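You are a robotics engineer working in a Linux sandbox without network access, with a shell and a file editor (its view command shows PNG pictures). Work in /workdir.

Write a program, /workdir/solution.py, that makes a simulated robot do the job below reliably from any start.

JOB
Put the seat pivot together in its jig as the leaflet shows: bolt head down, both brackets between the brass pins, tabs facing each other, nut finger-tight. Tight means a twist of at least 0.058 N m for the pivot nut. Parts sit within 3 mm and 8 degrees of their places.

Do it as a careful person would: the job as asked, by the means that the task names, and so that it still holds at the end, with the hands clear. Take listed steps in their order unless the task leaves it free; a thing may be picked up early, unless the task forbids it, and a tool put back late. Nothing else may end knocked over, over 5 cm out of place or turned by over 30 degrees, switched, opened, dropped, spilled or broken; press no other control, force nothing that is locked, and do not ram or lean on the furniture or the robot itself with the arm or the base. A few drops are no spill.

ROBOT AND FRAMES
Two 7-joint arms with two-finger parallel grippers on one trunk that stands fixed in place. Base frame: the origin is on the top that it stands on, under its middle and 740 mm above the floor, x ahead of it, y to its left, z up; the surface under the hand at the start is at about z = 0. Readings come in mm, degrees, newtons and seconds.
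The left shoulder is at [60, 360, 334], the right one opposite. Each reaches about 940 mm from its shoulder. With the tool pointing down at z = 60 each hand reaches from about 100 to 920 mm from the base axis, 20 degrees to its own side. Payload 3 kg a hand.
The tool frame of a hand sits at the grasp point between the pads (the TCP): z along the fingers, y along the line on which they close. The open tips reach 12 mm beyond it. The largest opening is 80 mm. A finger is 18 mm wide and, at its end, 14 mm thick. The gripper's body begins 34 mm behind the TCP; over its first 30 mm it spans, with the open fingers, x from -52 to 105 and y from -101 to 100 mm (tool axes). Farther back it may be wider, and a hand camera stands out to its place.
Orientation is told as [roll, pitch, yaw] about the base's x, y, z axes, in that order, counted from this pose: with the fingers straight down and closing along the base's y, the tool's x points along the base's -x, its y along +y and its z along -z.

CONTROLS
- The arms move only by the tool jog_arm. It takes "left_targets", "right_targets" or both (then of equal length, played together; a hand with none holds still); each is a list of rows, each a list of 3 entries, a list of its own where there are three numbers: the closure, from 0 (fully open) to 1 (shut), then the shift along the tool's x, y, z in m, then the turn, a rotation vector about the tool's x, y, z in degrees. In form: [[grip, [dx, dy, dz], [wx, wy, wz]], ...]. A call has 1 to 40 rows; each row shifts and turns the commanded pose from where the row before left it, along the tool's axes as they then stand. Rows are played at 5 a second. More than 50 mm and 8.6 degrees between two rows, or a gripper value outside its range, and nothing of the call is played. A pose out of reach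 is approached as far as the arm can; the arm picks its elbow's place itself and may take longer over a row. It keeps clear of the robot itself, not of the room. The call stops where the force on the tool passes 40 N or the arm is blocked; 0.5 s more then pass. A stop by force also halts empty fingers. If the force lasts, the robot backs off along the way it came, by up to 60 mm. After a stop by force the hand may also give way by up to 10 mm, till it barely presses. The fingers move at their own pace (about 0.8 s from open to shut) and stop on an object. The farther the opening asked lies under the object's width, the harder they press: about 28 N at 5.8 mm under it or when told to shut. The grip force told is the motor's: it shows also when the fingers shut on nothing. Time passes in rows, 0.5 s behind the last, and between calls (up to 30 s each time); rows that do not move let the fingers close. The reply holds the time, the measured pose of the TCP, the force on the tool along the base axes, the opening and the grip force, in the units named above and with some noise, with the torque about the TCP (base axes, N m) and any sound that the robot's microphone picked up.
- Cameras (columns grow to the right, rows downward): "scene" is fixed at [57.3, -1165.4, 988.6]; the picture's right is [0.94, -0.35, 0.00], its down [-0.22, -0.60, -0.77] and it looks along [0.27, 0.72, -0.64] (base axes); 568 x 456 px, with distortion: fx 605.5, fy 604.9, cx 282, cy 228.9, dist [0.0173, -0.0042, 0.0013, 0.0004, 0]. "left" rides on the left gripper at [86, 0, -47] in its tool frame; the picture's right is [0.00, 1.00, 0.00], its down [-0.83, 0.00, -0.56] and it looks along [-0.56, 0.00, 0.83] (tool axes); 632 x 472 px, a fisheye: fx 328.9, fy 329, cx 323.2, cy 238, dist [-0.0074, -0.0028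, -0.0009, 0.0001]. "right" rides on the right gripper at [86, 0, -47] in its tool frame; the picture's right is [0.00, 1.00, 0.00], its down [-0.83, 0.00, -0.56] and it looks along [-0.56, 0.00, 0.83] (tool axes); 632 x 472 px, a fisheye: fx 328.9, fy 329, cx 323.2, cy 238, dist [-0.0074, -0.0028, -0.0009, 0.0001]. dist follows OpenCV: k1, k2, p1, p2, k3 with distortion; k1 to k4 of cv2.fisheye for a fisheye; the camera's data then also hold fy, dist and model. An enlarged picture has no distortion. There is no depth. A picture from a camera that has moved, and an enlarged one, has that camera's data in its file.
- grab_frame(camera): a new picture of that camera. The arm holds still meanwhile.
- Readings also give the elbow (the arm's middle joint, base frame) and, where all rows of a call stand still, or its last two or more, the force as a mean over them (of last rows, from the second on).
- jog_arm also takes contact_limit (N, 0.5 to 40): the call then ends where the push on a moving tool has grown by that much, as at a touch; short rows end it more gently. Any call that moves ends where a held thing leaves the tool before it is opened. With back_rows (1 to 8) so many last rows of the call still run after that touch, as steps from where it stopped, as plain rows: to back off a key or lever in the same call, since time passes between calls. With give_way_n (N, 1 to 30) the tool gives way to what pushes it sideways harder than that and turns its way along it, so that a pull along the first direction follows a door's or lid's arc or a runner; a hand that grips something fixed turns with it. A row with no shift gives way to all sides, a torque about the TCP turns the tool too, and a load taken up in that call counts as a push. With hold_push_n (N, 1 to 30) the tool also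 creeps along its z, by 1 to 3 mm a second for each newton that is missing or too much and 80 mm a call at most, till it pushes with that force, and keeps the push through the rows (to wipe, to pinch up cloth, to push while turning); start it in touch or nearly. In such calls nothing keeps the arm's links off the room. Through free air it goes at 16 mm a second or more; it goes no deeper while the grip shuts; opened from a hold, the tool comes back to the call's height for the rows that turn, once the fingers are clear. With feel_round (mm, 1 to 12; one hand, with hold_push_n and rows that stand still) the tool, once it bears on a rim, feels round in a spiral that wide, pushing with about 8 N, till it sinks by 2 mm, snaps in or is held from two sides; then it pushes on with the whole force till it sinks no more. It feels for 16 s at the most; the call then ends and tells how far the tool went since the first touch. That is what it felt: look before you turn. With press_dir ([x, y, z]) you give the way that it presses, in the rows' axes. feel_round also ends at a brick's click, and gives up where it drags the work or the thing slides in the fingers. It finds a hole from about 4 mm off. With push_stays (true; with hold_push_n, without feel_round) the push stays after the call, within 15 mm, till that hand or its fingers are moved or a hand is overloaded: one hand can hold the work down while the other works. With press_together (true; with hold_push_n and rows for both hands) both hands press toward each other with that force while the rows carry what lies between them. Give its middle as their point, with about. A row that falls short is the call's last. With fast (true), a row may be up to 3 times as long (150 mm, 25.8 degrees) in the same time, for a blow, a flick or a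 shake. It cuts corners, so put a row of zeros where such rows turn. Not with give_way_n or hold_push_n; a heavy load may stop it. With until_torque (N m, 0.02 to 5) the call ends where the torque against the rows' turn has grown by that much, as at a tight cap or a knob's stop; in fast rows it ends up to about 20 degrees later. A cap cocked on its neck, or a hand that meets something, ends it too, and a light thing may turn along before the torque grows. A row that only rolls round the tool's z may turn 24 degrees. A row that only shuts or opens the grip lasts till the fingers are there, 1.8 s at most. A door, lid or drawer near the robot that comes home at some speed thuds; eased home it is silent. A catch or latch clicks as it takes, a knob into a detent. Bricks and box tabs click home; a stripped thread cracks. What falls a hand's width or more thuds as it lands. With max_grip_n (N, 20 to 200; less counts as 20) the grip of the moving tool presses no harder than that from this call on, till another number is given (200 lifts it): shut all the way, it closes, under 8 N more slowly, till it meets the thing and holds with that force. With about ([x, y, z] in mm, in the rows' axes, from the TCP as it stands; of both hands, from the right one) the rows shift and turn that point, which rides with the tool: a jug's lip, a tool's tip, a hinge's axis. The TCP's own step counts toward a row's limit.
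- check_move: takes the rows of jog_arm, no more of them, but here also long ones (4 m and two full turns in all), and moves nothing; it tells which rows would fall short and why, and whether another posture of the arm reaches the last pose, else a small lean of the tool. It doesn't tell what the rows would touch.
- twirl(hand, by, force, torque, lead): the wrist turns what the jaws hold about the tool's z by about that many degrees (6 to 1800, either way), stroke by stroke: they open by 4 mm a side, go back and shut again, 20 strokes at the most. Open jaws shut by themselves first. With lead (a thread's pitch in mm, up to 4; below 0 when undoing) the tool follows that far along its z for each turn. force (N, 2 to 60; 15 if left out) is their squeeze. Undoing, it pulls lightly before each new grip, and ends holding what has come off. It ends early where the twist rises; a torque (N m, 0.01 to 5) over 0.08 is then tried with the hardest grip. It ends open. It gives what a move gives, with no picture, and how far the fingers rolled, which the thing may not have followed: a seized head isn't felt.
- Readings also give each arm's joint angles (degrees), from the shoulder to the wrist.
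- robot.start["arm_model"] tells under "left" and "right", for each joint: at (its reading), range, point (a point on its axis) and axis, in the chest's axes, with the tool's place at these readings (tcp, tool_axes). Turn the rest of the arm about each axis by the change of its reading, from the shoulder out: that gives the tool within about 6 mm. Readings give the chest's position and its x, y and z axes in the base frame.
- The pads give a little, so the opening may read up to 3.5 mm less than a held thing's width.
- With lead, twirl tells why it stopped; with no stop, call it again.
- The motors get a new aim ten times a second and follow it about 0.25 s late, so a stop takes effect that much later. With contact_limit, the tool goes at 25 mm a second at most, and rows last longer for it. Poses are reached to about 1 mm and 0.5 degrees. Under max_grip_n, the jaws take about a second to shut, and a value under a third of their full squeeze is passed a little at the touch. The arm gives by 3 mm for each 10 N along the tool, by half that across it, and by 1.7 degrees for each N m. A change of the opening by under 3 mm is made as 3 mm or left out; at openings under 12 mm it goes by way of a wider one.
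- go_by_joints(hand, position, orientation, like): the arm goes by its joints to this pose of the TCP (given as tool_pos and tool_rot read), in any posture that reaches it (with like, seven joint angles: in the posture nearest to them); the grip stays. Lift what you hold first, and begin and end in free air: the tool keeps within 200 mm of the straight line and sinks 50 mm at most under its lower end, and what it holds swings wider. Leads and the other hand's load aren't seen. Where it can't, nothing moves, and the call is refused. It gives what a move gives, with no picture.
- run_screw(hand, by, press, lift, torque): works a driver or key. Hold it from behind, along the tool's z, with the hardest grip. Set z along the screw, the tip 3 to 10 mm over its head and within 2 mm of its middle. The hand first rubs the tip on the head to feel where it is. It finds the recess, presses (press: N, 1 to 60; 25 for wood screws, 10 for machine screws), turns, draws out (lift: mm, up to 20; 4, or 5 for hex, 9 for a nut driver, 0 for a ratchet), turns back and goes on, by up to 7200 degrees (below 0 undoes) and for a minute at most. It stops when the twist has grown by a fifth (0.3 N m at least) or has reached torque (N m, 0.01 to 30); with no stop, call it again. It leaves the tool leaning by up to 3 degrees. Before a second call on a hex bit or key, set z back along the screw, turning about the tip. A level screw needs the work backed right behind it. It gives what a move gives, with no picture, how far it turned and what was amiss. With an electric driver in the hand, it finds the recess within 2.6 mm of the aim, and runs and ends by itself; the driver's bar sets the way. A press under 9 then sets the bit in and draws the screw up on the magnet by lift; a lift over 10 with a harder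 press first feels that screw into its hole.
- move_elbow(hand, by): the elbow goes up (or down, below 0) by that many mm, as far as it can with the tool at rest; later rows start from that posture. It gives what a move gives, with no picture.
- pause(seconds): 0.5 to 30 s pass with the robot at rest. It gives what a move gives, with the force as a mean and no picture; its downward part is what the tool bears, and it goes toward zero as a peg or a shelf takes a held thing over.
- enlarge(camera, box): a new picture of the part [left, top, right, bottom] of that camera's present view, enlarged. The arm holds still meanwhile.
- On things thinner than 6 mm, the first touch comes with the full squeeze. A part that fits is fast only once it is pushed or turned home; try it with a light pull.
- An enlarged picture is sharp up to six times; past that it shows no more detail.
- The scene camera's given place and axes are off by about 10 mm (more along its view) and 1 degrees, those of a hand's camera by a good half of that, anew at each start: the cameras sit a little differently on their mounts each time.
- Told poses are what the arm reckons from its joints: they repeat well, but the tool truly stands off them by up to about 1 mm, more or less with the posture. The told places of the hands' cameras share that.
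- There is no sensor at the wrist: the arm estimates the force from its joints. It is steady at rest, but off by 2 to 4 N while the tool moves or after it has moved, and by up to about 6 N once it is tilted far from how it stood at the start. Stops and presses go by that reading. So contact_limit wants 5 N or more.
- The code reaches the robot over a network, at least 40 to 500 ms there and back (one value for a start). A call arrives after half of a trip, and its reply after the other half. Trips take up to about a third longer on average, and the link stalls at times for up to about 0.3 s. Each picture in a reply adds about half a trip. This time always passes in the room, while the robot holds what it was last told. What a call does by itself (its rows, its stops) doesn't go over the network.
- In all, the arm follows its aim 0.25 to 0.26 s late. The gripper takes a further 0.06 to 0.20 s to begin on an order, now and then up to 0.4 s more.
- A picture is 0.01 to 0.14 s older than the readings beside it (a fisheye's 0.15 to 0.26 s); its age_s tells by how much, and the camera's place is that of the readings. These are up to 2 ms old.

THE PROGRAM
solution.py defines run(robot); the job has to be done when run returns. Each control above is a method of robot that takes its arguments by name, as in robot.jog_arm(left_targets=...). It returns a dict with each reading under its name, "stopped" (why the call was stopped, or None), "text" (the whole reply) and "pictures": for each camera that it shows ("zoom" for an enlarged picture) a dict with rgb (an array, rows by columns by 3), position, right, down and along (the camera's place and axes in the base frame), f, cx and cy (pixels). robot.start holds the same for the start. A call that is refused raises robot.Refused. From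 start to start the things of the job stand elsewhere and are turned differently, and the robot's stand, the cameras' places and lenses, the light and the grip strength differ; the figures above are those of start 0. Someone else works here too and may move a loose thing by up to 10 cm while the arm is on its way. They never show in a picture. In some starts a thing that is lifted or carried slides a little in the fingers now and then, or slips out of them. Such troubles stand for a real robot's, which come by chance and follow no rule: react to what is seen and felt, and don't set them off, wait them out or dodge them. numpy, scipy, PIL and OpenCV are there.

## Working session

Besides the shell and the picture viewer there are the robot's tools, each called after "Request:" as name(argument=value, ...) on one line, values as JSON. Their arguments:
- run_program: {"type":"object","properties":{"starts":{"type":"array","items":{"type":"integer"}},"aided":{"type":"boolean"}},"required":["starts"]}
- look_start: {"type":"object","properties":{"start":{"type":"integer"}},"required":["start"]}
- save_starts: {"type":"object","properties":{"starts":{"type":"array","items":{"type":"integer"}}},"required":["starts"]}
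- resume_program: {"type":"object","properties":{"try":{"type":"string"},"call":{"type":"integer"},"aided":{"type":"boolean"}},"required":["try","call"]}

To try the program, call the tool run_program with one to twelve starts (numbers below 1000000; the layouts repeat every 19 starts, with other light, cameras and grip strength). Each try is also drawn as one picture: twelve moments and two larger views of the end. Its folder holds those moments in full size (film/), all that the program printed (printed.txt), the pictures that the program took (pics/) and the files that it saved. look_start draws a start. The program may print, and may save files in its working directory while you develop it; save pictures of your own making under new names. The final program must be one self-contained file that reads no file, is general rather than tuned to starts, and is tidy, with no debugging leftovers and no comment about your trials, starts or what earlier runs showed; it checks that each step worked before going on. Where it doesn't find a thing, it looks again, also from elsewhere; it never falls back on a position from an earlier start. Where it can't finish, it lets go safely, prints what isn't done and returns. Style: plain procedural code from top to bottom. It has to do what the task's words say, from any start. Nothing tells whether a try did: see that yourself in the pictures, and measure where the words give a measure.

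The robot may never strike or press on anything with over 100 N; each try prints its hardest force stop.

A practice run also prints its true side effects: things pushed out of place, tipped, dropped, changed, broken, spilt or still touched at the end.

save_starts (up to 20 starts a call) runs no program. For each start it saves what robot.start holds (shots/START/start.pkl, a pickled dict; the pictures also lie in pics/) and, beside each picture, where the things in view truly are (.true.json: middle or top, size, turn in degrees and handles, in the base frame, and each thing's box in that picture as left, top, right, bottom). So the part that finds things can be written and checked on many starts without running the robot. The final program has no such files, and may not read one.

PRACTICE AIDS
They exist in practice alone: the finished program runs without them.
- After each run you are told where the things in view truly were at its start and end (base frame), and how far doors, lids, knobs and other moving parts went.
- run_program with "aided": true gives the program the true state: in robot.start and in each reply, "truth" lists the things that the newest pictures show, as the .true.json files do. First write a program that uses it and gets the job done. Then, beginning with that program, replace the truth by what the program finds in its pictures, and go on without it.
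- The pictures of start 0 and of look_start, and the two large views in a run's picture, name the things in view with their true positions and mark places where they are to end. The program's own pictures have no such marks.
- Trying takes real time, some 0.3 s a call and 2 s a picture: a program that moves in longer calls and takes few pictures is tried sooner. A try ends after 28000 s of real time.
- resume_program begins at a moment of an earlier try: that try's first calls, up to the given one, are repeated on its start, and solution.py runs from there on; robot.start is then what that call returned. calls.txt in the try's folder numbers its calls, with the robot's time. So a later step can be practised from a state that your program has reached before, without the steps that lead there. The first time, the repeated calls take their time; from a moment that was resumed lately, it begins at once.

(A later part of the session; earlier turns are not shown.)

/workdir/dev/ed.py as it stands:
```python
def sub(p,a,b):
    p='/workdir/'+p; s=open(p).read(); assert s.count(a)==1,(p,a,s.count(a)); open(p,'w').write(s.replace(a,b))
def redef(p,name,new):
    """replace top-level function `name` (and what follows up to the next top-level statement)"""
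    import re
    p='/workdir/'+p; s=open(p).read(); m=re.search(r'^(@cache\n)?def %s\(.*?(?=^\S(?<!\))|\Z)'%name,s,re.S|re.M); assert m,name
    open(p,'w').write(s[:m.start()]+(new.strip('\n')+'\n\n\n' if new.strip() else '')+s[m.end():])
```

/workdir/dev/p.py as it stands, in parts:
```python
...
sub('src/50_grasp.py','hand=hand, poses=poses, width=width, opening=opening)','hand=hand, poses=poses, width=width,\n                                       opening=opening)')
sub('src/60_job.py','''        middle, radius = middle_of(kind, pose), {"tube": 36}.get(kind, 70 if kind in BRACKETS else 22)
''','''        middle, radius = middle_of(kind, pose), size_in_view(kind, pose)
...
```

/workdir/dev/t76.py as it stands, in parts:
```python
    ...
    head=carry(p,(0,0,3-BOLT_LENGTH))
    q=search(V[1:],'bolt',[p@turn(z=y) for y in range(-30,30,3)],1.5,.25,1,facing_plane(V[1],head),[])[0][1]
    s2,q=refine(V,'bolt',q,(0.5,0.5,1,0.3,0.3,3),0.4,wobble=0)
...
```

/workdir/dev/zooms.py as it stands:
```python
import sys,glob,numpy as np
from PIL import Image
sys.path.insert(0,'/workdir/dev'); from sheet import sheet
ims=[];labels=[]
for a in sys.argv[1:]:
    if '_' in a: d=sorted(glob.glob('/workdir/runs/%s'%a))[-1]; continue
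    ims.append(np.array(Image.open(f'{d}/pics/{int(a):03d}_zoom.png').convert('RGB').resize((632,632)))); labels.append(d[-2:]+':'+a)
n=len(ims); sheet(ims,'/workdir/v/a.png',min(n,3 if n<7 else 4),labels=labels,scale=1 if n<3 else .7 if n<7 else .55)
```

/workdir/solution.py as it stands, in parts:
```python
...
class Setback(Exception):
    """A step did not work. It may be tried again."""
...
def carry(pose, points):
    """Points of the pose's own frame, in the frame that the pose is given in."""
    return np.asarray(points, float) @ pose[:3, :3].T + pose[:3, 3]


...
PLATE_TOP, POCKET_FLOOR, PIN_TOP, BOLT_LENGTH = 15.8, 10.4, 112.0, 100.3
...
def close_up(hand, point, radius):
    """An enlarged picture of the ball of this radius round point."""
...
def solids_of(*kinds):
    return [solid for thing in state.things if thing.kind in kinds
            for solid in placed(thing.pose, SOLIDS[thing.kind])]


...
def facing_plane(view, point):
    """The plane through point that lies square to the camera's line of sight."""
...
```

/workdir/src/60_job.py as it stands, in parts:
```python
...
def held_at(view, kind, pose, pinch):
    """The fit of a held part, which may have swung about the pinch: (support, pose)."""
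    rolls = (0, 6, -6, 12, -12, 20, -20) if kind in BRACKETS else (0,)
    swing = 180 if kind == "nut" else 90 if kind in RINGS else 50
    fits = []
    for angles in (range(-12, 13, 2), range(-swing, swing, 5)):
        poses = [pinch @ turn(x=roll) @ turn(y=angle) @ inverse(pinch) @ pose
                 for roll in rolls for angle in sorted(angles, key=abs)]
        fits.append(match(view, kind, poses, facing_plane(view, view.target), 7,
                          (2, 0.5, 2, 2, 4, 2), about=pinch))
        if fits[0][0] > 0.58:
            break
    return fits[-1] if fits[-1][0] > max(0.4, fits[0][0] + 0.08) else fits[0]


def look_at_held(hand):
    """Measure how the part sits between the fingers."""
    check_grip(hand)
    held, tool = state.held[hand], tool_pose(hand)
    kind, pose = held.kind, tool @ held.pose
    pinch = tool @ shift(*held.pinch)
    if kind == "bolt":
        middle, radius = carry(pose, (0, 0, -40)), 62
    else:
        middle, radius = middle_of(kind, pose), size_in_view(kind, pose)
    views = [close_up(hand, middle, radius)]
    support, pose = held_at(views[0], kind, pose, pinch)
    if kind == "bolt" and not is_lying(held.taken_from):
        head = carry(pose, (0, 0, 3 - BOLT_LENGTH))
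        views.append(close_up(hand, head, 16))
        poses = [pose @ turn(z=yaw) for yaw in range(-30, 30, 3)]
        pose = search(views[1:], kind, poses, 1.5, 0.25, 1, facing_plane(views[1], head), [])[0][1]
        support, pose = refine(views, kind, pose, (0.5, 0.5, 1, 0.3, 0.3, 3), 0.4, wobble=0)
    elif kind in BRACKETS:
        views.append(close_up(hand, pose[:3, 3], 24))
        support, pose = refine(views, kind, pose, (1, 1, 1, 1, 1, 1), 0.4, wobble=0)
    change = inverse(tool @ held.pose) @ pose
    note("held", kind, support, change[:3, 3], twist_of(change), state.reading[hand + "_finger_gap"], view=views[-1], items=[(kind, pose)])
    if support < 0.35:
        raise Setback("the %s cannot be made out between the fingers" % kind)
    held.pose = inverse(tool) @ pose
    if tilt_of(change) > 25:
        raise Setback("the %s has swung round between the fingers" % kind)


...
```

```bash
cd /workdir/dev && python3 - <<'EOF'
from ed import *
p='src/60_job.py'
sub(p,'''    fits = []
    for angles in (range(-12, 13, 2)''','''    fits, blockers = [], solids_of("jig") if kind == "bolt" else []
    for angles in (range(-12, 13, 2)''')
sub(p,"(2, 0.5, 2, 2, 4, 2), about=pinch))","(2, 0.5, 2, 2, 4, 2), blockers, pinch))")
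sub(p,'''        head = carry(pose, (0, 0, 3 - BOLT_LENGTH))
        views.append(close_up(hand, head, 16))''','''        head, jig = carry(pose, (0, 0, 3 - BOLT_LENGTH)), solids_of("jig")
        views.append(close_up(hand, head, 16))''')
sub(p,"facing_plane(views[1], head), [])[0][1]","facing_plane(views[1], head), jig)[0][1]")
sub(p,"(0.5, 0.5, 1, 0.3, 0.3, 3), 0.4, wobble=0)","(0.5, 0.5, 1, 0.3, 0.3, 3), 0.4, jig, wobble=0)")
sub(p,'''    if support < 0.35:
        raise Setback("the %s cannot be made out between the fingers" % kind)''','''    if support < (0.3 if kind == "bolt" else 0.35):
        raise Setback("the %s cannot be made out between the fingers" % kind)''')
EOF
cd .. && sed -i "s/facing_plane(V\[1\],head),\[\])/facing_plane(V[1],head),solids_of('jig'))/" dev/t76.py && python3 dev/t76.py && python3 dev/final.py && diff solution.py dev/final_v1.py | grep -c '^<'; awk 'length>100' solution.py | wc -l; cp solution.py dev/final_v2.py
grep -h "held bolt" runs/04[0-3]_start*/notes.txt | awk '{for(i=1;i<=NF;i++) if($i=="bolt"){print $(i+1)}}' | sort -n | head -12 | tr '\n' ' '
for k in washer spacer tube nut; do echo; echo -n "$k: "; grep -h "held $k" runs/04[0-3]_start*/notes.txt | awk -v k=$k '{for(i=1;i<=NF;i++) if($i==k){print $(i+1)}}' | sort -n | head -6 | tr '\n' ' '; done
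```

```text
0.6139426231384277
135 0.44 0.5 0.5 [ 369.6 -131.3   15.5] [ 369.8 -131.2   15.5] [ 369.8 -131.2   15.5]
149 0.4 0.34 0.45 [ 369.9 -129.7   10.2] [ 370.1 -130.    10.2] [ 370.1 -130.    10.2]
190 0.42 0.34 0.46 [ 369.4 -129.5   10.6] [ 369.8 -129.9   10.5] [ 369.8 -129.9   10.5]
230 0.46 0.36 0.48 [ 369.4 -129.8   10.7] [ 369.9 -130.1   10.7] [ 369.8 -130.    10.7]
2543 lines; 0 over 100; max 100 False
6
0
0.38 0.38 0.41 0.42 0.43 0.45 0.46 0.47 0.47 0.48 0.49 0.51 
washer: 0.55 0.55 0.56 0.57 0.57 0.57 
spacer: 0.57 0.60 0.62 0.62 0.63 0.64 
tube: 0.62 0.65 0.66 0.66 0.68 0.68 
nut: 0.63 0.63 0.63 0.64 0.64 0.65 
```

Request:
run_program(starts=[95,86,87,88,89,90,91,92,93,94,96,97])

```text
start 95: the program ran to its end; ended at 796 s after 449 calls; force stops 0; side effects: none; picture: runs/046_start95/film.png
truly, at the start (base frame, mm): pivot bolt middle [423.0, 205.0, 58.0], turned -94.0 degrees; lower hinge bracket middle [416.0, -353.0, 36.0], turned -80.0 degrees; leather pivot washer middle [377.0, 208.0, 18.0], turned -94.0 degrees; pivot spacer middle [535.0, 169.0, 6.0], turned 146.0 degrees; pivot tube middle [304.0, 93.0, 24.0], turned -1.0 degrees; pivot spacer middle [232.0, 190.0, 6.0], turned -70.0 degrees; leather pivot washer middle [373.0, 153.0, 18.0], turned -94.0 degrees; upper hinge bracket middle [448.0, -540.0, 14.0], turned 157.0 degrees; pivot nut middle [282.0, -31.0, 5.0], turned 153.0 degrees; leaflet middle [625.0, -211.0, 133.0], turned -83.0 degrees; hardware board middle [398.0, 131.0, 15.0], turned -94.0 degrees
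truly, at the end (base frame, mm): pivot bolt middle [370.0, -130.0, 61.0], turned -152.0 degrees; lower hinge bracket middle [408.0, -162.0, 32.0], turned -89.0 degrees; leather pivot washer middle [370.0, -130.0, 23.0], turned -166.0 degrees; pivot spacer middle [370.0, -130.0, 89.0], turned -171.0 degrees; pivot tube middle [370.0, -130.0, 60.0], turned 55.0 degrees; leather pivot washer middle [370.0, -130.0, 97.0], turned -173.0 degrees; upper hinge bracket middle [407.0, -164.0, 88.0], turned -91.0 degrees; pivot nut middle [370.0, -130.0, 108.0], turned 141.0 degrees
The seat pivot is assembled and its nut is tight.

start 86: the program ran to its end; ended at 1365 s after 707 calls; force stops 0; side effects: none; picture: runs/046_start86/film.png
truly, at the start (base frame, mm): pivot bolt middle [374.0, 240.0, 58.0], turned -94.0 degrees; lower hinge bracket middle [302.0, -348.0, 36.0], turned -100.0 degrees; leather pivot washer middle [328.0, 243.0, 18.0], turned -94.0 degrees; pivot spacer middle [228.0, 104.0, 6.0], turned 14.0 degrees; pivot tube middle [126.0, 158.0, 24.0], turned 177.0 degrees; pivot spacer middle [470.0, 112.0, 6.0], turned -23.0 degrees; leather pivot washer middle [325.0, 188.0, 18.0], turned -94.0 degrees; upper hinge bracket middle [299.0, -603.0, 3.0], turned -176.0 degrees; pivot nut middle [387.0, 78.0, 13.0], turned -59.0 degrees; leaflet middle [595.0, -234.0, 133.0], turned -90.0 degrees; hardware board middle [349.0, 167.0, 15.0], turned -94.0 degrees
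truly, at the end (base frame, mm): pivot bolt middle [370.0, -130.0, 61.0], turned -152.0 degrees; lower hinge bracket middle [408.0, -162.0, 32.0], turned -89.0 degrees; leather pivot washer middle [370.0, -130.0, 23.0], turned -19.0 degrees; pivot spacer middle [370.0, -130.0, 89.0], turned 69.0 degrees; pivot tube middle [370.0, -130.0, 60.0], turned -92.0 degrees; pivot spacer middle [370.0, -130.0, 30.0], turned 40.0 degrees; leather pivot washer middle [370.0, -130.0, 97.0], turned -34.0 degrees; upper hinge bracket middle [407.0, -163.0, 88.0], turned -91.0 degrees; pivot nut middle [370.0, -130.0, 108.0], turned -39.0 degrees
Looking for the bolt again
Looking for the bolt again
Looking for the bolt again
Setback with the bolt: the bolt was not found
Setback with the spacer: the spacer is no longer where it was
Setback with the upper bracket: the right hand did not get there: stopped in row 7 (right hand): the held thing left the tool; the commanded pose is now the measured one
The seat pivot is assembled and its nut is tight.

start 87: the program ran to its end; ended at 932 s after 482 calls; force stops 0; side effects: none; picture: runs/046_start87/film.png
truly, at the start (base frame, mm): pivot bolt middle [406.0, 191.0, 58.0], turned -89.0 degrees; lower hinge bracket middle [429.0, -387.0, 36.0], turned -71.0 degrees; leather pivot washer middle [360.0, 190.0, 18.0], turned -89.0 degrees; pivot spacer middle [393.0, 293.0, 6.0], turned 129.0 degrees; pivot tube middle [188.0, 164.0, 24.0], turned 40.0 degrees; pivot spacer middle [334.0, -147.0, 16.0], turned 147.0 degrees; leather pivot washer middle [361.0, 135.0, 18.0], turned -89.0 degrees; upper hinge bracket middle [489.0, -514.0, 26.0], turned -103.0 degrees; pivot nut middle [273.0, -58.0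, 5.0], turned -156.0 degrees; leaflet middle [626.0, -77.0, 133.0], turned -100.0 degrees; hardware board middle [387.0, 115.0, 15.0], turned -89.0 degrees
truly, at the end (base frame, mm): pivot bolt middle [370.0, -130.0, 61.0], turned -151.0 degrees; lower hinge bracket middle [408.0, -162.0, 32.0], turned -89.0 degrees; leather pivot washer middle [370.0, -130.0, 23.0], turned -162.0 degrees; pivot spacer middle [370.0, -130.0, 30.0], turned 179.0 degrees; pivot tube middle [370.0, -130.0, 60.0], turned 116.0 degrees; leather pivot washer middle [370.0, -130.0, 97.0], turned -31.0 degrees; upper hinge bracket middle [408.0, -163.0, 88.0], turned -90.0 degrees; pivot nut middle [370.0, -130.0, 108.0], turned 131.0 degrees
Moving the spacer to a better place
The seat pivot is assembled and its nut is tight.

start 88: the program ran to its end; ended at 879 s after 485 calls; force stops 0; side effects: none; picture: runs/046_start88/film.png
truly, at the start (base frame, mm): pivot bolt middle [318.0, 221.0, 58.0], turned -59.0 degrees; lower hinge bracket middle [233.0, -251.0, 36.0], turned -68.0 degrees; leather pivot washer middle [279.0, 198.0, 18.0], turned -59.0 degrees; pivot spacer middle [419.0, -271.0, 6.0], turned 57.0 degrees; pivot tube middle [212.0, -147.0, 24.0], turned 133.0 degrees; pivot spacer middle [286.0, -145.0, 6.0], turned -38.0 degrees; leather pivot washer middle [307.0, 151.0, 18.0], turned -59.0 degrees; upper hinge bracket middle [282.0, -371.0, 31.0], turned -68.0 degrees; pivot nut middle [279.0, -66.0, 5.0], turned 146.0 degrees; leaflet middle [611.0, -97.0, 133.0], turned -81.0 degrees; hardware board middle [339.0, 147.0, 15.0], turned -59.0 degrees
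truly, at the end (base frame, mm): pivot bolt middle [370.0, -130.0, 61.0], turned 28.0 degrees; lower hinge bracket middle [408.0, -162.0, 32.0], turned -89.0 degrees; leather pivot washer middle [370.0, -130.0, 97.0], turned -130.0 degrees; pivot spacer middle [370.0, -130.0, 89.0], turned 4.0 degrees; pivot tube middle [370.0, -130.0, 60.0], turned 53.0 degrees; pivot spacer middle [370.0, -130.0, 30.0], turned -8.0 degrees; leather pivot washer middle [370.0, -130.0, 23.0], turned -18.0 degrees; upper hinge bracket middle [407.0, -163.0, 88.0], turned -91.0 degrees; pivot nut middle [370.0, -130.0, 108.0], turned 140.0 degrees
Setback with the spacer: the spacer is no longer where it was
Trying another view: the left arm may not go there
The seat pivot is assembled and its nut is tight.

start 89: the program ran to its end; ended at 2463 s after 1104 calls; force stops 0; side effects: none; picture: runs/046_start89/film.png
truly, at the start (base frame, mm): pivot bolt middle [370.0, 229.0, 58.0], turned -94.0 degrees; lower hinge bracket middle [309.0, -346.0, 36.0], turned -64.0 degrees; leather pivot washer middle [324.0, 232.0, 18.0], turned -94.0 degrees; pivot spacer middle [307.0, -186.0, 6.0], turned -61.0 degrees; pivot tube middle [198.0, 19.0, 24.0], turned -60.0 degrees; pivot spacer middle [435.0, 66.0, 6.0], turned 148.0 degrees; leather pivot washer middle [320.0, 177.0, 18.0], turned -94.0 degrees; upper hinge bracket middle [393.0, -510.0, 7.0], turned 34.0 degrees; pivot nut middle [285.0, -35.0, 5.0], turned 11.0 degrees; leaflet middle [570.0, -182.0, 133.0], turned -87.0 degrees; hardware board middle [345.0, 156.0, 15.0], turned -94.0 degrees
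truly, at the end (base frame, mm): pivot bolt middle [370.0, 229.0, 58.0], turned -94.0 degrees; lower hinge bracket middle [309.0, -346.0, 36.0], turned -64.0 degrees; leather pivot washer middle [324.0, 232.0, 18.0], turned -94.0 degrees; pivot spacer middle [307.0, -186.0, 6.0], turned -61.0 degrees; pivot tube middle [198.0, 19.0, 24.0], turned -60.0 degrees; pivot spacer middle [435.0, 66.0, 6.0], turned 148.0 degrees; leather pivot washer middle [320.0, 177.0, 18.0], turned -94.0 degrees; upper hinge bracket middle [393.0, -510.0, 7.0], turned 34.0 degrees; pivot nut middle [285.0, -35.0, 5.0], turned 11.0 degrees
Looking for the bolt again
Looking for the bolt again
Looking for the bolt again
Setback with the bolt: the bolt was not found
Could not look at a bolt: no place to look from
Looking for the bolt again
Looking for the bolt again
Looking for the bolt again
Setback with the bolt: the bolt was not found
Looking for the bolt again
Looking for the bolt again
Trying another view: the left arm may not go there
Looking for the bolt again
Setback with the bolt: the bolt was not found
Looking for the bolt again
Looking for the bolt again
Looking for the bolt again
Setback with the bolt: the bolt was not found
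Looking for the bolt again
Looking for the bolt again
Looking for the bolt again
Not done (it takes too long). Still to be fitted: bolt, lower bracket, washer, spacer, tube, spacer, washer, upper bracket, nut.

start 90: the program ran to its end; ended at 838 s after 468 calls; force stops 0; side effects: none; picture: runs/046_start90/film.png
truly, at the start (base frame, mm): pivot bolt middle [340.0, 145.0, 58.0], turned -90.0 degrees; lower hinge bracket middle [402.0, -374.0, 36.0], turned -90.0 degrees; leather pivot washer middle [294.0, 145.0, 18.0], turned -90.0 degrees; pivot spacer middle [209.0, -17.0, 6.0], turned 94.0 degrees; pivot tube middle [370.0, -90.0, 24.0], turned 171.0 degrees; pivot spacer middle [437.0, -69.0, 6.0], turned 105.0 degrees; leather pivot washer middle [294.0, 90.0, 18.0], turned -90.0 degrees; upper hinge bracket middle [434.0, -548.0, 4.0], turned -47.0 degrees; pivot nut middle [344.0, 15.0, 13.0], turned -90.0 degrees; leaflet middle [595.0, -174.0, 133.0], turned -92.0 degrees; hardware board middle [320.0, 70.0, 15.0], turned -90.0 degrees
truly, at the end (base frame, mm): pivot bolt middle [320.0, -180.0, 61.0], turned -152.0 degrees; lower hinge bracket middle [358.0, -212.0, 32.0], turned -88.0 degrees; leather pivot washer middle [320.0, -180.0, 97.0], turned -149.0 degrees; pivot spacer middle [320.0, -180.0, 89.0], turned -177.0 degrees; pivot tube middle [320.0, -180.0, 60.0], turned 113.0 degrees; pivot spacer middle [320.0, -180.0, 30.0], turned 63.0 degrees; leather pivot washer middle [320.0, -180.0, 23.0], turned -44.0 degrees; upper hinge bracket middle [358.0, -213.0, 88.0], turned -90.0 degrees; pivot nut middle [320.0, -180.0, 108.0], turned -160.0 degrees
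Setback with the spacer: the spacer is no longer where it was
The seat pivot is assembled and its nut is tight.

start 91: the program ran to its end; ended at 962 s after 508 calls; force stops 0; side effects: none; picture: runs/046_start91/film.png
truly, at the start (base frame, mm): pivot bolt middle [280.0, 138.0, 58.0], turned -122.0 degrees; lower hinge bracket middle [372.0, -399.0, 36.0], turned -76.0 degrees; leather pivot washer middle [242.0, 163.0, 18.0], turned -122.0 degrees; pivot spacer middle [181.0, -322.0, 6.0], turned -70.0 degrees; pivot tube middle [251.0, 239.0, 24.0], turned 134.0 degrees; pivot spacer middle [234.0, -112.0, 6.0], turned 153.0 degrees; leather pivot washer middle [212.0, 116.0, 18.0], turned -122.0 degrees; upper hinge bracket middle [386.0, -583.0, 5.0], turned -121.0 degrees; pivot nut middle [214.0, 26.0, 13.0], turned -122.0 degrees; leaflet middle [524.0, -85.0, 133.0], turned -89.0 degrees
truly, at the end (base frame, mm): pivot bolt middle [320.0, -180.0, 61.0], turned 147.0 degrees; lower hinge bracket middle [358.0, -212.0, 32.0], turned -89.0 degrees; leather pivot washer middle [320.0, -180.0, 97.0], turned -175.0 degrees; pivot spacer middle [320.0, -180.0, 89.0], turned 74.0 degrees; pivot tube middle [320.0, -180.0, 60.0], turned 69.0 degrees; pivot spacer middle [320.0, -180.0, 30.0], turned 94.0 degrees; leather pivot washer middle [320.0, -180.0, 23.0], turned -140.0 degrees; upper hinge bracket middle [357.0, -214.0, 88.0], turned -91.0 degrees; pivot nut middle [320.0, -180.0, 108.0], turned -99.0 degrees
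Setback with the washer: the right hand did not get there: stopped in row 5 (right hand): the held thing left the tool; the commanded pose is now the measured one
Looking for the washer again
Setback with the nut: the nut is no longer where it was
The seat pivot is assembled and its nut is tight.

start 92: the program ran to its end; ended at 919 s after 451 calls; force stops 0; side effects: none; picture: runs/046_start92/film.png
truly, at the start (base frame, mm): pivot bolt middle [390.0, 195.0, 58.0], turned -90.0 degrees; lower hinge bracket middle [314.0, -353.0, 36.0], turned -61.0 degrees; leather pivot washer middle [344.0, 195.0, 18.0], turned -90.0 degrees; pivot spacer middle [411.0, 258.0, 6.0], turned 179.0 degrees; pivot tube middle [251.0, 259.0, 24.0], turned -132.0 degrees; pivot spacer middle [450.0, -29.0, 6.0], turned 23.0 degrees; leather pivot washer middle [344.0, 140.0, 18.0], turned -90.0 degrees; upper hinge bracket middle [429.0, -491.0, 7.0], turned -68.0 degrees; pivot nut middle [281.0, -23.0, 5.0], turned -34.0 degrees; leaflet middle [610.0, -34.0, 133.0], turned -93.0 degrees
truly, at the end (base frame, mm): pivot bolt middle [370.0, -130.0, 61.0], turned -151.0 degrees; lower hinge bracket middle [408.0, -162.0, 32.0], turned -89.0 degrees; leather pivot washer middle [370.0, -130.0, 23.0], turned -164.0 degrees; pivot spacer middle [370.0, -130.0, 89.0], turned 133.0 degrees; pivot tube middle [370.0, -130.0, 60.0], turned -60.0 degrees; pivot spacer middle [370.0, -130.0, 30.0], turned -34.0 degrees; leather pivot washer middle [370.0, -130.0, 97.0], turned -158.0 degrees; upper hinge bracket middle [407.0, -163.0, 88.0], turned -90.0 degrees; pivot nut middle [370.0, -130.0, 108.0], turned -39.0 degrees
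Setback with the nut: the fingers do not hold the nut
The seat pivot is assembled and its nut is tight.

start 93: the program ran to its end; ended at 812 s after 443 calls; force stops 0; side effects: none; picture: runs/046_start93/film.png
truly, at the start (base frame, mm): pivot bolt middle [322.0, 180.0, 58.0], turned -78.0 degrees; lower hinge bracket middle [371.0, -406.0, 36.0], turned -63.0 degrees; leather pivot washer middle [277.0, 171.0, 18.0], turned -78.0 degrees; pivot spacer middle [449.0, -14.0, 6.0], turned 49.0 degrees; pivot tube middle [426.0, 89.0, 24.0], turned -47.0 degrees; pivot spacer middle [546.0, 86.0, 6.0], turned 115.0 degrees; leather pivot washer middle [289.0, 117.0, 18.0], turned -78.0 degrees; upper hinge bracket middle [430.0, -521.0, 31.0], turned -63.0 degrees; pivot nut middle [283.0, -186.0, 5.0], turned 19.0 degrees; leaflet middle [627.0, -206.0, 133.0], turned -92.0 degrees; hardware board middle [318.0, 103.0, 15.0], turned -78.0 degrees
truly, at the end (base frame, mm): pivot bolt middle [370.0, -180.0, 61.0], turned -152.0 degrees; lower hinge bracket middle [408.0, -212.0, 32.0], turned -89.0 degrees; leather pivot washer middle [370.0, -180.0, 23.0], turned -145.0 degrees; pivot spacer middle [370.0, -180.0, 30.0], turned 7.0 degrees; pivot tube middle [370.0, -180.0, 60.0], turned -124.0 degrees; pivot spacer middle [370.0, -180.0, 89.0], turned -175.0 degrees; leather pivot washer middle [370.0, -180.0, 97.0], turned -140.0 degrees; upper hinge bracket middle [407.0, -214.0, 88.0], turned -92.0 degrees; pivot nut middle [370.0, -180.0, 108.0], turned -46.0 degrees
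The seat pivot is assembled and its nut is tight.

start 94: the program ran to its end; ended at 991 s after 484 calls; force stops 0; side effects: none; picture: runs/046_start94/film.png
truly, at the start (base frame, mm): pivot bolt middle [366.0, 197.0, 58.0], turned -89.0 degrees; lower hinge bracket middle [247.0, -334.0, 36.0], turned -56.0 degrees; leather pivot washer middle [320.0, 197.0, 18.0], turned -89.0 degrees; pivot spacer middle [358.0, -97.0, 16.0], turned 7.0 degrees; pivot tube middle [211.0, 172.0, 24.0], turned -73.0 degrees; pivot spacer middle [430.0, -23.0, 6.0], turned 120.0 degrees; leather pivot washer middle [321.0, 142.0, 18.0], turned -89.0 degrees; upper hinge bracket middle [288.0, -451.0, 23.0], turned 53.0 degrees; pivot nut middle [333.0, -34.0, 5.0], turned 39.0 degrees; leaflet middle [591.0, -249.0, 133.0], turned -82.0 degrees; hardware board middle [347.0, 122.0, 15.0], turned -89.0 degrees
truly, at the end (base frame, mm): pivot bolt middle [370.0, -130.0, 61.0], turned -151.0 degrees; lower hinge bracket middle [408.0, -162.0, 32.0], turned -89.0 degrees; leather pivot washer middle [370.0, -130.0, 23.0], turned -18.0 degrees; pivot spacer middle [370.0, -130.0, 89.0], turned 113.0 degrees; pivot tube middle [370.0, -130.0, 60.0], turned -15.0 degrees; pivot spacer middle [370.0, -130.0, 30.0], turned 180.0 degrees; leather pivot washer middle [370.0, -131.0, 97.0], turned -153.0 degrees; upper hinge bracket middle [407.0, -163.0, 88.0], turned -90.0 degrees; pivot nut middle [370.0, -130.0, 108.0], turned 77.0 degrees
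Moving the spacer to a better place
The seat pivot is assembled and its nut is tight.

start 96: the program ran to its end; ended at 1005 s after 451 calls; force stops 0; side effects: none; picture: runs/046_start96/film.png
truly, at the start (base frame, mm): pivot bolt middle [345.0, 169.0, 58.0], turned -116.0 degrees; lower hinge bracket middle [246.0, -337.0, 36.0], turned -107.0 degrees; leather pivot washer middle [303.0, 189.0, 18.0], turned -116.0 degrees; pivot spacer middle [241.0, 311.0, 6.0], turned 7.0 degrees; pivot tube middle [144.0, -134.0, 24.0], turned -67.0 degrees; pivot spacer middle [186.0, -79.0, 6.0], turned -89.0 degrees; leather pivot washer middle [280.0, 140.0, 18.0], turned -116.0 degrees; upper hinge bracket middle [190.0, -561.0, 4.0], turned 49.0 degrees; pivot nut middle [187.0, -136.0, 5.0], turned 7.0 degrees; leaflet middle [488.0, -266.0, 133.0], turned -92.0 degrees; hardware board middle [294.0, 111.0, 15.0], turned -116.0 degrees
truly, at the end (base frame, mm): pivot bolt middle [270.0, -130.0, 61.0], turned 148.0 degrees; lower hinge bracket middle [308.0, -162.0, 32.0], turned -89.0 degrees; leather pivot washer middle [270.0, -130.0, 97.0], turned -160.0 degrees; pivot spacer middle [270.0, -130.0, 89.0], turned 35.0 degrees; pivot tube middle [270.0, -130.0, 60.0], turned -149.0 degrees; pivot spacer middle [270.0, -130.0, 30.0], turned -150.0 degrees; leather pivot washer middle [270.0, -130.0, 23.0], turned -23.0 degrees; upper hinge bracket middle [307.0, -163.0, 88.0], turned -91.0 degrees; pivot nut middle [270.0, -130.0, 108.0], turned 21.0 degrees
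The seat pivot is assembled and its nut is tight.

start 97: the program ran to its end; ended at 984 s after 498 calls; force stops 0; side effects: none; picture: runs/046_start97/film.png
truly, at the start (base frame, mm): pivot bolt middle [240.0, 185.0, 58.0], turned -63.0 degrees; lower hinge bracket middle [307.0, -368.0, 36.0], turned -103.0 degrees; leather pivot washer middle [199.0, 164.0, 18.0], turned -63.0 degrees; pivot spacer middle [310.0, 97.0, 14.0], turned 8.0 degrees; pivot tube middle [432.0, -191.0, 11.0], turned -87.0 degrees; pivot spacer middle [392.0, 38.0, 6.0], turned 79.0 degrees; leather pivot washer middle [224.0, 115.0, 18.0], turned -63.0 degrees; upper hinge bracket middle [285.0, -521.0, 10.0], turned 118.0 degrees; pivot nut middle [409.0, -27.0, 5.0], turned -131.0 degrees; leaflet middle [586.0, -179.0, 133.0], turned -89.0 degrees
truly, at the end (base frame, mm): pivot bolt middle [320.0, -130.0, 61.0], turned 28.0 degrees; lower hinge bracket middle [358.0, -162.0, 32.0], turned -89.0 degrees; leather pivot washer middle [320.0, -130.0, 23.0], turned -152.0 degrees; pivot spacer middle [320.0, -130.0, 89.0], turned 21.0 degrees; pivot tube middle [320.0, -130.0, 60.0], turned -129.0 degrees; pivot spacer middle [320.0, -130.0, 30.0], turned 19.0 degrees; leather pivot washer middle [320.0, -130.0, 97.0], turned -34.0 degrees; upper hinge bracket middle [357.0, -164.0, 88.0], turned -91.0 degrees; pivot nut middle [320.0, -130.0, 108.0], turned 141.0 degrees
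Moving the tube to a better place
The seat pivot is assembled and its nut is tight.
```

```bash
cd /workdir; sed -n 1158,1252p solution.py; sed -n 1467,1488p solution.py; sed -n 1508,1574p solution.py; sed -n 1603,1610p solution.py; sed -n 1638,1710p solution.py; ls runs/046_start89/pics | grep zoom.png | head -40 | cut -c1-3 | tr '\n' ' '; echo;  ls runs/046_start86/pics | grep zoom.png | head -40 | cut -c1-3 | tr '\n' ' '
```

```text
def go_to_station(hand, x, y):
    travel(hand, pointing_down((x, y, 440), 0, -28) @ shift(*-CAMERA_PLACE))
    play(hand, still(hand))


def find_fixture(views, kind, ahead, yaws, level, cell):
    """The best fit of a large thing on the table, searched round a point ahead of each view."""
    found = []
    for view in views:
        middle = shift(*camera_of(view)[:2, 3] + (ahead, 0))
        poses = [middle @ turn(z=yaw) for yaw in yaws]
        for score, pose in search([view], kind, poses, 220, cell, 3, middle @ shift(z=level),
                                  screens=solids_of("leaflet", "jig", "board")):
            support, pose = refine([view], kind, pose, ON_TABLE, 5)
            found.append((support + score, pose))
    return max(found, key=lambda pair: pair[0])


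def note_fixtures(wide, closer):
    """Find the leaflet, the jig and the two boards in pictures from above."""
    state.things = []
    pose = find_fixture(wide[1:3], "leaflet", 270, range(-120, -60, 2), 0, 4)[1]
    fits = [refine(wide[1:], "leaflet", pose @ shift(x), ON_TABLE, 8, rounds=7, wobble=3)
            for x in range(-180, 181, 20)]
    add_thing("leaflet", max(fits, key=lambda fit: fit[0])[1])
    add_thing("jig", find_fixture(wide, "jig", 0, range(0, 360, 3), 14, 3)[1])
    for kind in ("board", "rest"):
        pose = find_fixture(wide, kind, 0, range(0, 360, 3), 7, 4)[1]
        fits = [refine(closer, kind, pose @ turn(z=yaw), ON_TABLE, 4, wobble=1) for yaw in (0, 180)]
        add_thing(kind, max(fits, key=lambda fit: fit[0])[1])
    add_thing("bolt", the("board").pose @ shift(*CUP, 8 + BOLT_LENGTH))


def survey():
    """Take wide and closer pictures of the table from above."""
    for hand in HANDS:
        raised = shift(z=max(0, 430 - tool_pose(hand)[2, 3])) @ tool_pose(hand)
        glide(hand, raised, shift(x=min(0, 480 - raised[0, 3])) @ raised)
    add_thing("unknown", np.eye(4))
    wide, closer = [], []
    for hand, y in STATIONS:
        go_to_station(hand, 330, y)
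        wide.append(enlarge(hand, [105, 21, 535, 451]))
        closer += [close_up(hand, np.array([x, y, 0.0]), 170) for x in (210, 480)]
    return wide, closer


def calibrate(hand):
    """Find how the camera truly sits on the hand, from views of the jig from all round."""
    jig = the("jig")
    marks = np.array([(x, y, PLATE_TOP) for x in (-24, 82) for y in (-24, 66)])
    middle = carry(jig.pose, (25, 15, 25))
    views, sightings = [], []
    for yaw, distance, slant in ((-90, 230, 30), (-30, 330, 12), (30, 210, 35), (90, 230, 30),
                                 (145, 300, 15)):
        try:
            go_to_look([hand], middle, distance, slant, [yaw, yaw - 25, yaw + 25], [jig])
        except Setback as setback:
            print("Leaving out a view of the jig:", setback)
            continue
        view = close_up(hand, middle, 105)
        poses = [jig.pose @ turn(z=yaw) for yaw in range(-4, 5)]
        pose = search([view], "jig", poses, 30, 1.0, plane=shift(*middle[:2], PLATE_TOP))[0][1]
        support, pose = refine([view], "jig", pose, (8, 8, 8, 1, 1, 2), 3, rounds=16)
        if support > 0.4:
            views.append(view)
            sightings.append(inverse(camera_of(view)) @ pose)
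    if len(views) < 3:
        raise Setback("the jig could not be made out with the %s camera" % hand)

    def misses(x):
        pose = jig.pose @ shift(*x[6:8]) @ turn(z=x[8])
        gaps = [carry(view.told @ nudged(np.eye(4), x) @ sighting, marks) - carry(pose, marks)
                for view, sighting in zip(views, sightings)]
        return np.r_[np.ravel(gaps), x[:3] / 6, x[3:6] / 0.7]

    x = least_squares(misses, np.zeros(9), loss="soft_l1").x
    state.mount[hand] = nudged(np.eye(4), x)
    jig.pose = refine(views, "jig", jig.pose @ shift(*x[6:8]) @ turn(z=x[8]), ON_TABLE, 1.0,
                      mount_play=0.5)[1]


# ---------------------------------------------------------------- finding the parts

ORDER = ["bolt", "lower bracket", "washer", "spacer", "tube", "spacer", "washer",
         "upper bracket", "nut"]
RINGS = ("washer", "spacer", "tube")
SMALL = RINGS + ("nut",)
BRACKETS = ("lower bracket", "upper bracket")
BRACKET_MIDDLE = np.array([42.0, 24.0, 0.0])
ENDS_SWAPPED = (on_strip((LEG + BEND_END) / 2) @ turn(y=180)
                @ inverse(on_strip((LEG + BEND_END) / 2)))
FIXED = ("leaflet", "jig", "board", "rest")
YAWS = (0, 40, -40, 80, -80, 120, -120, 180)

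def standing_bolt_at(view, point):
    """The fit of a bolt that stands with its head about at point: (merit, pose)."""
    eye, level = camera_of(view)[:3, 3], level_at(*point[:2])
    head = eye + (point - eye) * (level + 4 - eye[2]) / (point[2] - eye[2])
    poses = [shift(*head[:2], level + BOLT_LENGTH) @ turn(z=yaw) for yaw in range(0, 60, 15)]
    score, pose = search([view], "bolt", poses, 8, 1.2, plane=shift(*head), screens=screens())[0]
    support, pose = refine([view], "bolt", pose, (2, 2, 1, 0, 0, 6), 2, solids_of("jig"))
    return support + score, pose


def bolt_sightings(views):
    """Where the bolt may be, by pictures from above: a list of (merit, kind, pose)."""
    found = [(0.72, "bolt", the("board").pose @ shift(*CUP, 8 + BOLT_LENGTH))]
    for view in views:
        for _, point in spots(view, view.target, 230):
            merit, pose = standing_bolt_at(view, point)
            found.append((merit, "bolt", pose))
        for strength, middle, heading in grey_bars(view):
            support, pose = lying_bolt_at([view], lying_bolt(middle, heading), 22, 3)
            found.append((support + 0.6 * strength - borrowed(view, "bolt", pose), "bolt", pose))
    return found

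def known_at(kind, pose, spacing):
    """The loose parts of about this size that are known to lie here."""
    return [thing for thing in state.things if not thing.fitted and thing.kind not in FIXED
            and is_large(thing.kind, thing.pose) == is_large(kind, pose) and np.linalg.norm(
                (middle_of(thing.kind, thing.pose) - middle_of(kind, pose))[:2]) < spacing]


def doubt_about(kind, pose):
    """How much it counts against a sighting that close looks showed something else there."""
    return sum(0.25 if found is None else 0.6 * (found != kind) for place, found in state.visits
               if np.linalg.norm(place - middle_of(kind, pose)[:2]) < 8)


def adopt(sightings, spacing):
    """Note the likeliest of the sightings as parts, as many of each kind as are missing, and
    keep the others as leads."""
    leads = [(merit - doubt_about(kind, pose), kind, pose)
             for merit, kind, pose in sightings if merit > 0.5]
    for merit, kind, pose in sorted(leads, key=lambda lead: -lead[0]):
        if merit > 0.7 and still_wanted(kind) > 0 and not known_at(kind, pose, spacing):
            add_thing(kind, pose)
    state.leads += leads


def note_missing(views):
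    """Look in pictures from above for the parts whose places are not known."""
    if still_wanted("bolt") > 0:
        adopt(bolt_sightings(views), 20)
    if any(still_wanted(kind) > 0 for kind in BRACKETS):
        adopt(bracket_sightings(views), 40)
    kinds = [kind for kind in SMALL if still_wanted(kind) > 0]
    small = [(camera_of(view)[:3, 3], sighting) for view in views if kinds
             for _, point in spots(view, view.target, 230)
             for sighting in sightings_at([view], point, 5, kinds)]
    adopt([sighting for _, sighting in small if sighting[1] == "tube"], 16)
    adopt([(merit, kind, pose) for eye, (merit, kind, pose) in small if kind != "tube"
           and not hidden(solids_of("tube"), eye, pose[None, :3, 3], -2)[0]], 16)


def note_parts(views):
    """Replace what is known of the loose parts by what these pictures from above show."""
    state.things = [thing for thing in state.things
                    if thing.fitted or thing.kind in FIXED + ("bolt",)]
    state.leads = []
    note_missing(views)


def look_around(point):
    """Look for a part that has left its place, round that place."""
    point = point * (1, 1, 0)
    hand = go_to_look(hands_for(point), point, 400, 8, YAWS)[0]
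    view = close_up(hand, point, 170)
    note_missing([view])


def take_stock(offset):
    """Look the whole table over for the loose parts."""
    views = []
    for hand, y in STATIONS:
        try:
            go_to_station(hand, 330 + offset, y + offset)
        except Setback as setback:
            print("Leaving out a view of the table:", setback)
            continue
        views += [close_up(hand, np.array([x, y + offset, 0.0]), 170) for x in (210, 480)]
    note_parts(views)

def inspect_bolt(kind, pose, here):
    """Measure the standing bolt. Returns (kind, pose), or None."""
    hand = go_to_look(hands_for(pose[:3, 3]), pose[:3, 3], 185, 22, YAWS, here)[0]
    view = close_up(hand, carry(pose, (0, 0, -8)), 28)
    support, pose = bolt_at(view, pose, 8)
    return (kind, pose) if support > 0.45 else None


def inspect(kind, pose):
    """Look closely at a place where a part may lie. Returns the part that is there, if any."""
    middle, here = middle_of(kind, pose)[:2], known_at(kind, pose, 14)
    if is_large(kind, pose):
        found = inspect_large(kind, pose, here)
    elif kind in SMALL:
        found = inspect_small(kind, pose, here)
    else:
        found = inspect_bolt(kind, pose, here)
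    for thing in here:
        forget(thing)
    state.leads = [lead for lead in state.leads
                   if np.linalg.norm(middle_of(*lead[1:])[:2] - middle) > 10]
    if found is None:
        state.visits.append((middle, None))
        return None
    state.visits.append((middle_of(*found)[:2], found[0]))
    for thing in known_at(*found, 8):
        forget(thing)
    return add_thing(*found)


def facing_plane(view, point):
    """The plane through point that lies square to the camera's line of sight."""
    sight = unit(camera_of(view)[:3, 3] - point)
    side = unit(np.cross(sight, camera_of(view)[:3, 1]))
    plane = shift(*point)
    plane[:3, :3] = np.c_[side, np.cross(sight, side), sight]
    return plane


def bolt_at(view, pose, reach, blockers=()):
    """The fit of the upright bolt's end near pose."""
    return match(view, "bolt", [pose], pose, reach, (2, 2, 0.4, 0, 0, 0), blockers)


def locate(kind):
    """The next loose part of this kind, seen from nearby."""
    for offset in (0, 45, -45, None):
        tried = []
        while len(tried) < 5:
            leads = sorted((lead for lead in state.leads if lead[1] == kind),
                           key=lambda lead: -lead[0])
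            poses = [thing.pose for thing in loose(kind)] + [lead[2] for lead in leads]
            poses = [pose for pose in poses if not any(pose is other for other in tried)]
            if not poses:
                break
            tried.append(poses[0])
            check_time()
            try:
                thing = inspect(kind, poses[0])
                if thing is None and len(tried) == 1:
                    look_around(middle_of(kind, poses[0]))
            except Setback as setback:
                print("Could not look at a %s: %s" % (kind, setback))
                continue
            if thing is not None and thing.kind == kind:
                return thing
        if offset is not None:
            print("Looking for the %s again" % kind)
            take_stock(offset)
    raise Setback("the %s was not found" % kind)


# ---------------------------------------------------------------- choosing a grasp
#
# A hold is (drawback, pose of the tool in the part's frame, width between the fingers).

TABLE = [block((-300, -1200, -50), (1200, 1200, 0))]
HOVER = 20.0
SPARES = (8.0, 4.5)
ASIDE = 20.0

010 011 012 016 017 018 031 032 033 036 037 039 051 054 058 064 071 083 086 090 093 097 100 100 100 100 101 101 102 102 102 103 103 103 103 104 104 105 105 106 
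010 011 012 016 017 018 029 030 031 035 036 037 049 052 056 062 068 081 085 088 092 095 104 107 119 131 134 135 139 140 151 152 155 156 160 163 166 170 173 176 
```

```bash
cd /workdir && ls runs/046_start89/pics | grep zoom.png | cut -d_ -f1 | sort -n | sed -n 23,40p | tr '\n' ' '; python3 dev/zooms.py 046_start89 10 16 $(ls runs/046_start89/pics | grep zoom.png | cut -d_ -f1 | sort -n | sed -n 23,25p) 046_start86 10 104 107
```

```text
106 109 113 116 120 123 126 130 133 137 138 141 142 152 153 157 158 165 
```

View /workdir/v/a.png

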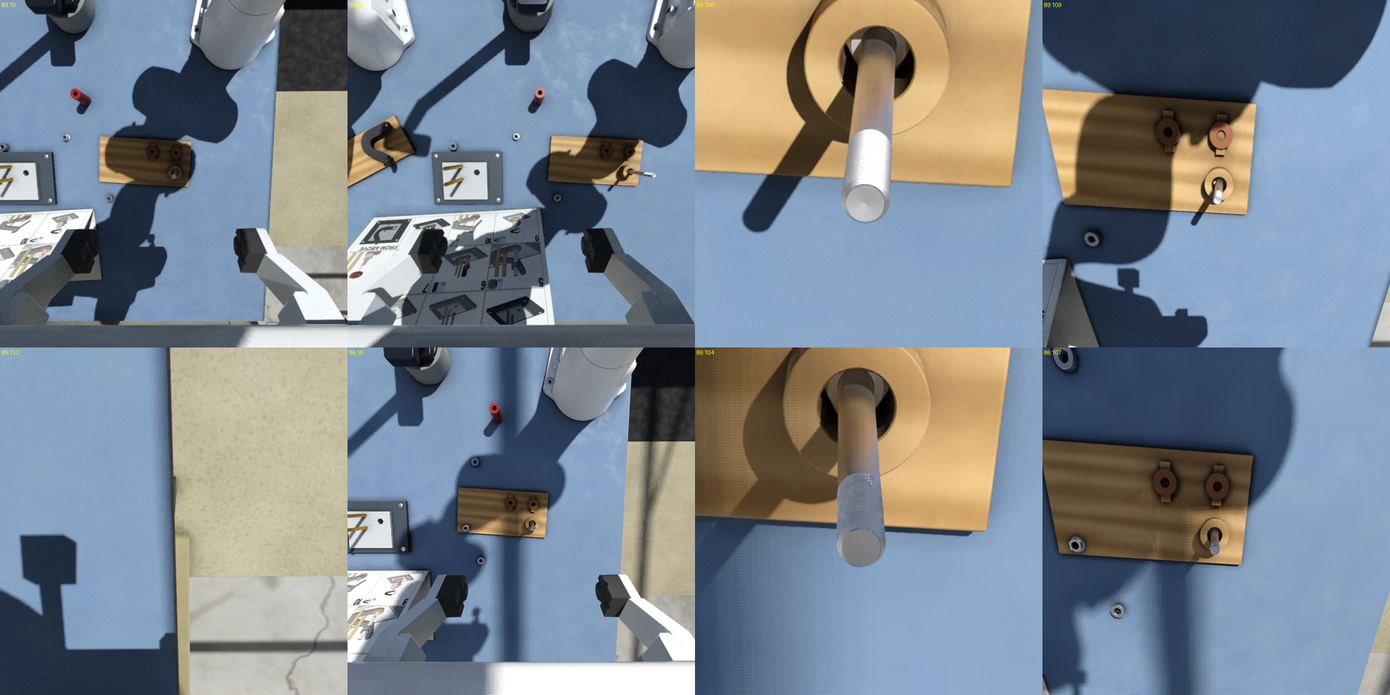

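```bash
cd /workdir && grep -n 'SOLIDS\["board"\]' -A6 solution.py | head -12; grep -n "^CUP" solution.py; sed -n 866,902p solution.py; sed -n 1582,1601p solution.py; sed -n 1611,1636p solution.py; sed -n 2024,2042p solution.py; sed -n 2170,2181p solution.py; grep -n "note(" src/*.py | sed 's/.*note(\("[^"]*"\).*/\1/' | tr '\n' ' '; sed -n 60,64p runs/042_start60/notes.txt | cut -c1-160
```

```text
325:SOLIDS["board"] = ([block((-110, -55, 0), (110, 55, 8)), post(*CUP, 16, 8, 30)]
326-                   + [block((x - 5, y - 18, 8), (x + 5, y + 18, 16)) for x, y in RIBS])
327-
328-EDGES["rest"] = np.vstack([slab(rectangle(-122.5, -47.5, 122.5, 47.5), 0, 8, 6),
329-                           moved_edges(shift(-103, -27.5, 22), EDGES["strip"][::3])]
330-                          + [lathe([(6, 12), (6, top), (0, top)], 3, x, y)
331-                             for x, y, top in PEGS[::2]])
--
1372:    return solids + placed(the("board").pose, SOLIDS["board"][1:2])
1373-
1374-
1375-def tilted(pose, leans):
283:CUP = (-75.0, 20.0)
def go_to_look(hands, point, distance, slant, yaws, leave_out=(), preference=2):
    """Bring a hand camera to see point, from the first of the yaws that suits. Returns both.

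    The first of the hands is favoured by so much.
    """
    options = []
    for hand in hands:
        if any(option[0] < preference + 1 for option in options):
            break
        points = hand_points(hand, 12)
        for rank, yaw in enumerate(yaws):
            for extra, least_slant, lean in VIEW_VARIANTS:
                pose = viewing_pose(point, yaw, distance + extra, max(slant, least_slant), lean)
                if hand_room(points, [pose], obstacles()) > 25:
                    cost, goal = best_posture(hand, [pose])
                    eye = carry(pose, CAMERA_PLACE)
                    cost += 8 * obstruction(eye, point, obstacles(leave_out) + ARM_FEET) ** 2
                    cost += 0.3 * rank + extra / 40 + abs(lean) / 50
                    cost += preference * hands.index(hand)
                    options.append((cost, hand, yaw, goal))
                    if cost < 2 + 0.3 * rank:
                        break
            if options and min(option[0] for option in options) < 1.5 + 0.3 * rank:
                break
    for cost, hand, yaw, goal in sorted(options, key=lambda option: option[0])[:4]:
        if np.isfinite(cost):
            try:
                park(OTHER[hand])
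                go_to_posture(hand, goal)
                play(hand, still(hand))
                return hand, yaw
            except Setback as setback:
                print("Trying another view:", setback)
    raise Setback("no place to look from")


# ---------------------------------------------------------------- measuring in pictures
def inspect_large(kind, pose, here):
    """Measure a bracket or the lying bolt from two sides. Returns (kind, pose), or None."""
    middle = middle_of(kind, pose)
    hand, yaw = go_to_look(hands_for(middle), middle, 220, 22, YAWS, here)
    views = [close_up(hand, middle, 80)]
    if kind == "bolt":
        first = lying_bolt_at(views, pose, 15, 9)[1]
    else:
        first = bracket_at(views, kind, pose, 15, 12)[1]
    yaws = yaw + np.array([90, -90, 130, -130, 55, -55, 180])
    hand = go_to_look([hand, OTHER[hand]], middle, 220, 32, yaws, here, 8)[0]
    views.append(close_up(hand, middle, 80))
    if kind == "bolt":
        fits = [(*lying_bolt_at(views, first, 8, 3), kind)]
    else:
        fits = [(*bracket_at(views, each, guess, 6, 4), each)
                for guess in (first, first @ ENDS_SWAPPED) for each in BRACKETS]
    support, pose, kind = max(fits, key=lambda fit: fit[0])
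    return (kind, pose) if support > 0.42 else None

def small_part_at(views, point, reach):
    """The small part that best fits close views of point, as (merit, kind, pose)."""
    sightings = sightings_at(views, point, reach, count=2) + [(0, "spacer", shift(*point))]
    if sightings[0][0] < 0.9:
        sightings += sightings_at(views, point, reach, leaning=True)
    merit, kind, pose = max(sightings, key=lambda sighting: sighting[0])
    return merit, kind, pose


def inspect_small(kind, pose, here):
    """Tell which small part is here, by a second view unless it plainly stands upright.

    Returns (kind, pose), or None.
    """
    middle, radius = pose[:3, 3], 24 + HEIGHT[kind] / 2
    hand, yaw = go_to_look(hands_for(middle), middle, 185, 22, YAWS, here)
    views = [close_up(hand, middle, radius)]
    merit, kind, pose = small_part_at(views, middle, 10)
    if merit > 0.4 and (merit < (0.95 if kind == "washer" else 1.02) or tilt_of(pose) > 5):
        yaws = wrap((heading_of(pose) if is_lying(pose) else yaw + 90)
                    + np.array([0, 180, 30, -30, 210, 150, 60, -60]))
        hand = go_to_look([hand, OTHER[hand]], middle, 185, 38, yaws, here, 8)[0]
        views.append(close_up(hand, pose[:3, 3], radius))
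        merit, kind, pose = small_part_at(views, pose[:3, 3], 7)
    return (kind, pose) if merit > 0.68 else None

def size_in_view(kind, pose):
    """The radius that a close picture of the part has to cover."""
    return 70 if is_large(kind, pose) else 36 if kind == "tube" else 22


def look_before_grasp(hand, thing):
    """Measure the part once more from just above it. Returns the change of its pose."""
    kind, pose = thing.kind, thing.pose
    middle = middle_of(kind, pose)
    view = close_up(hand, middle, size_in_view(kind, pose))
    slack = (1.5, 1.5, 0.7, 0.5, 0.5, 1) if is_large(kind, pose) else (2, 2, 0.3, 0, 0, 3)
    blockers = near_to(obstacles([thing]), np.array([middle, camera_of(view)[:3, 3]]), 50)
    support, thing.pose = match(view, kind, [pose], shift(*middle), 5, slack, blockers)
    if support < 0.42:
        forget(thing)
        state.lost_at = middle
        raise Setback("the %s is no longer where it was" % kind)
    return thing.pose @ inverse(pose)

def look_at_tip(hand):
    """Measure where the fitted bolt's tip is; the bolt may lean in its pocket."""
    upright, blockers = seat_of("bolt"), carried_by(hand) + solids_of("jig")
    stack = fitted_solids()[len(SOLIDS["bolt"]):]
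    view = close_up(hand, upright[:3, 3] - 4 * UP, 22)
    lean = leaning_to(bolt_at(view, upright, 12, blockers + stack)[1][:3, 3])
    support, pose = refine([view], "bolt", lean @ upright, (0.5, 0.5, 0.4, 0, 0, 0), 0.4,
                           blockers + placed(lean, stack))
    if support < 0.35:
        raise Setback("the bolt's tip cannot be made out")
    return pose[:3, 3]

"refused" "jogged" src/40_survey.py:55:        note(kind, [round(fit[0], 3) for fit in fits]) "around" src/45_find.py:362:    note(kind, [round(fit[0], 2) for fit in fits], pose[:3, 3], tilt_of(pose), view=views[1], items=[(kind, pose)]) "bolt" "small" "grasp cost" "before grasp" "held" "at grasp" "jig" "pocket" "tip" "went to" "depth" "pushed" "seated" "twirl" "nut at" "undo" "on bolt" "pressed" "set down" c204 359s  ===== put left cpu 106 real 779
c209 365s [30] held spacer 0.65 [0.34 0.2  0.14] [ 0.01  0.26 -0.34] 16.60
c210 365s [31] jig 0.68 [ 369.59 -129.32   -0.05] -90.10
c211 365s [32] tip 0.68 [0.3  0.01 0.44]
c216 375s  went to -6 [ 0.12 -0.47 -6.65] [-0.2, 0.3, -0.6]
```

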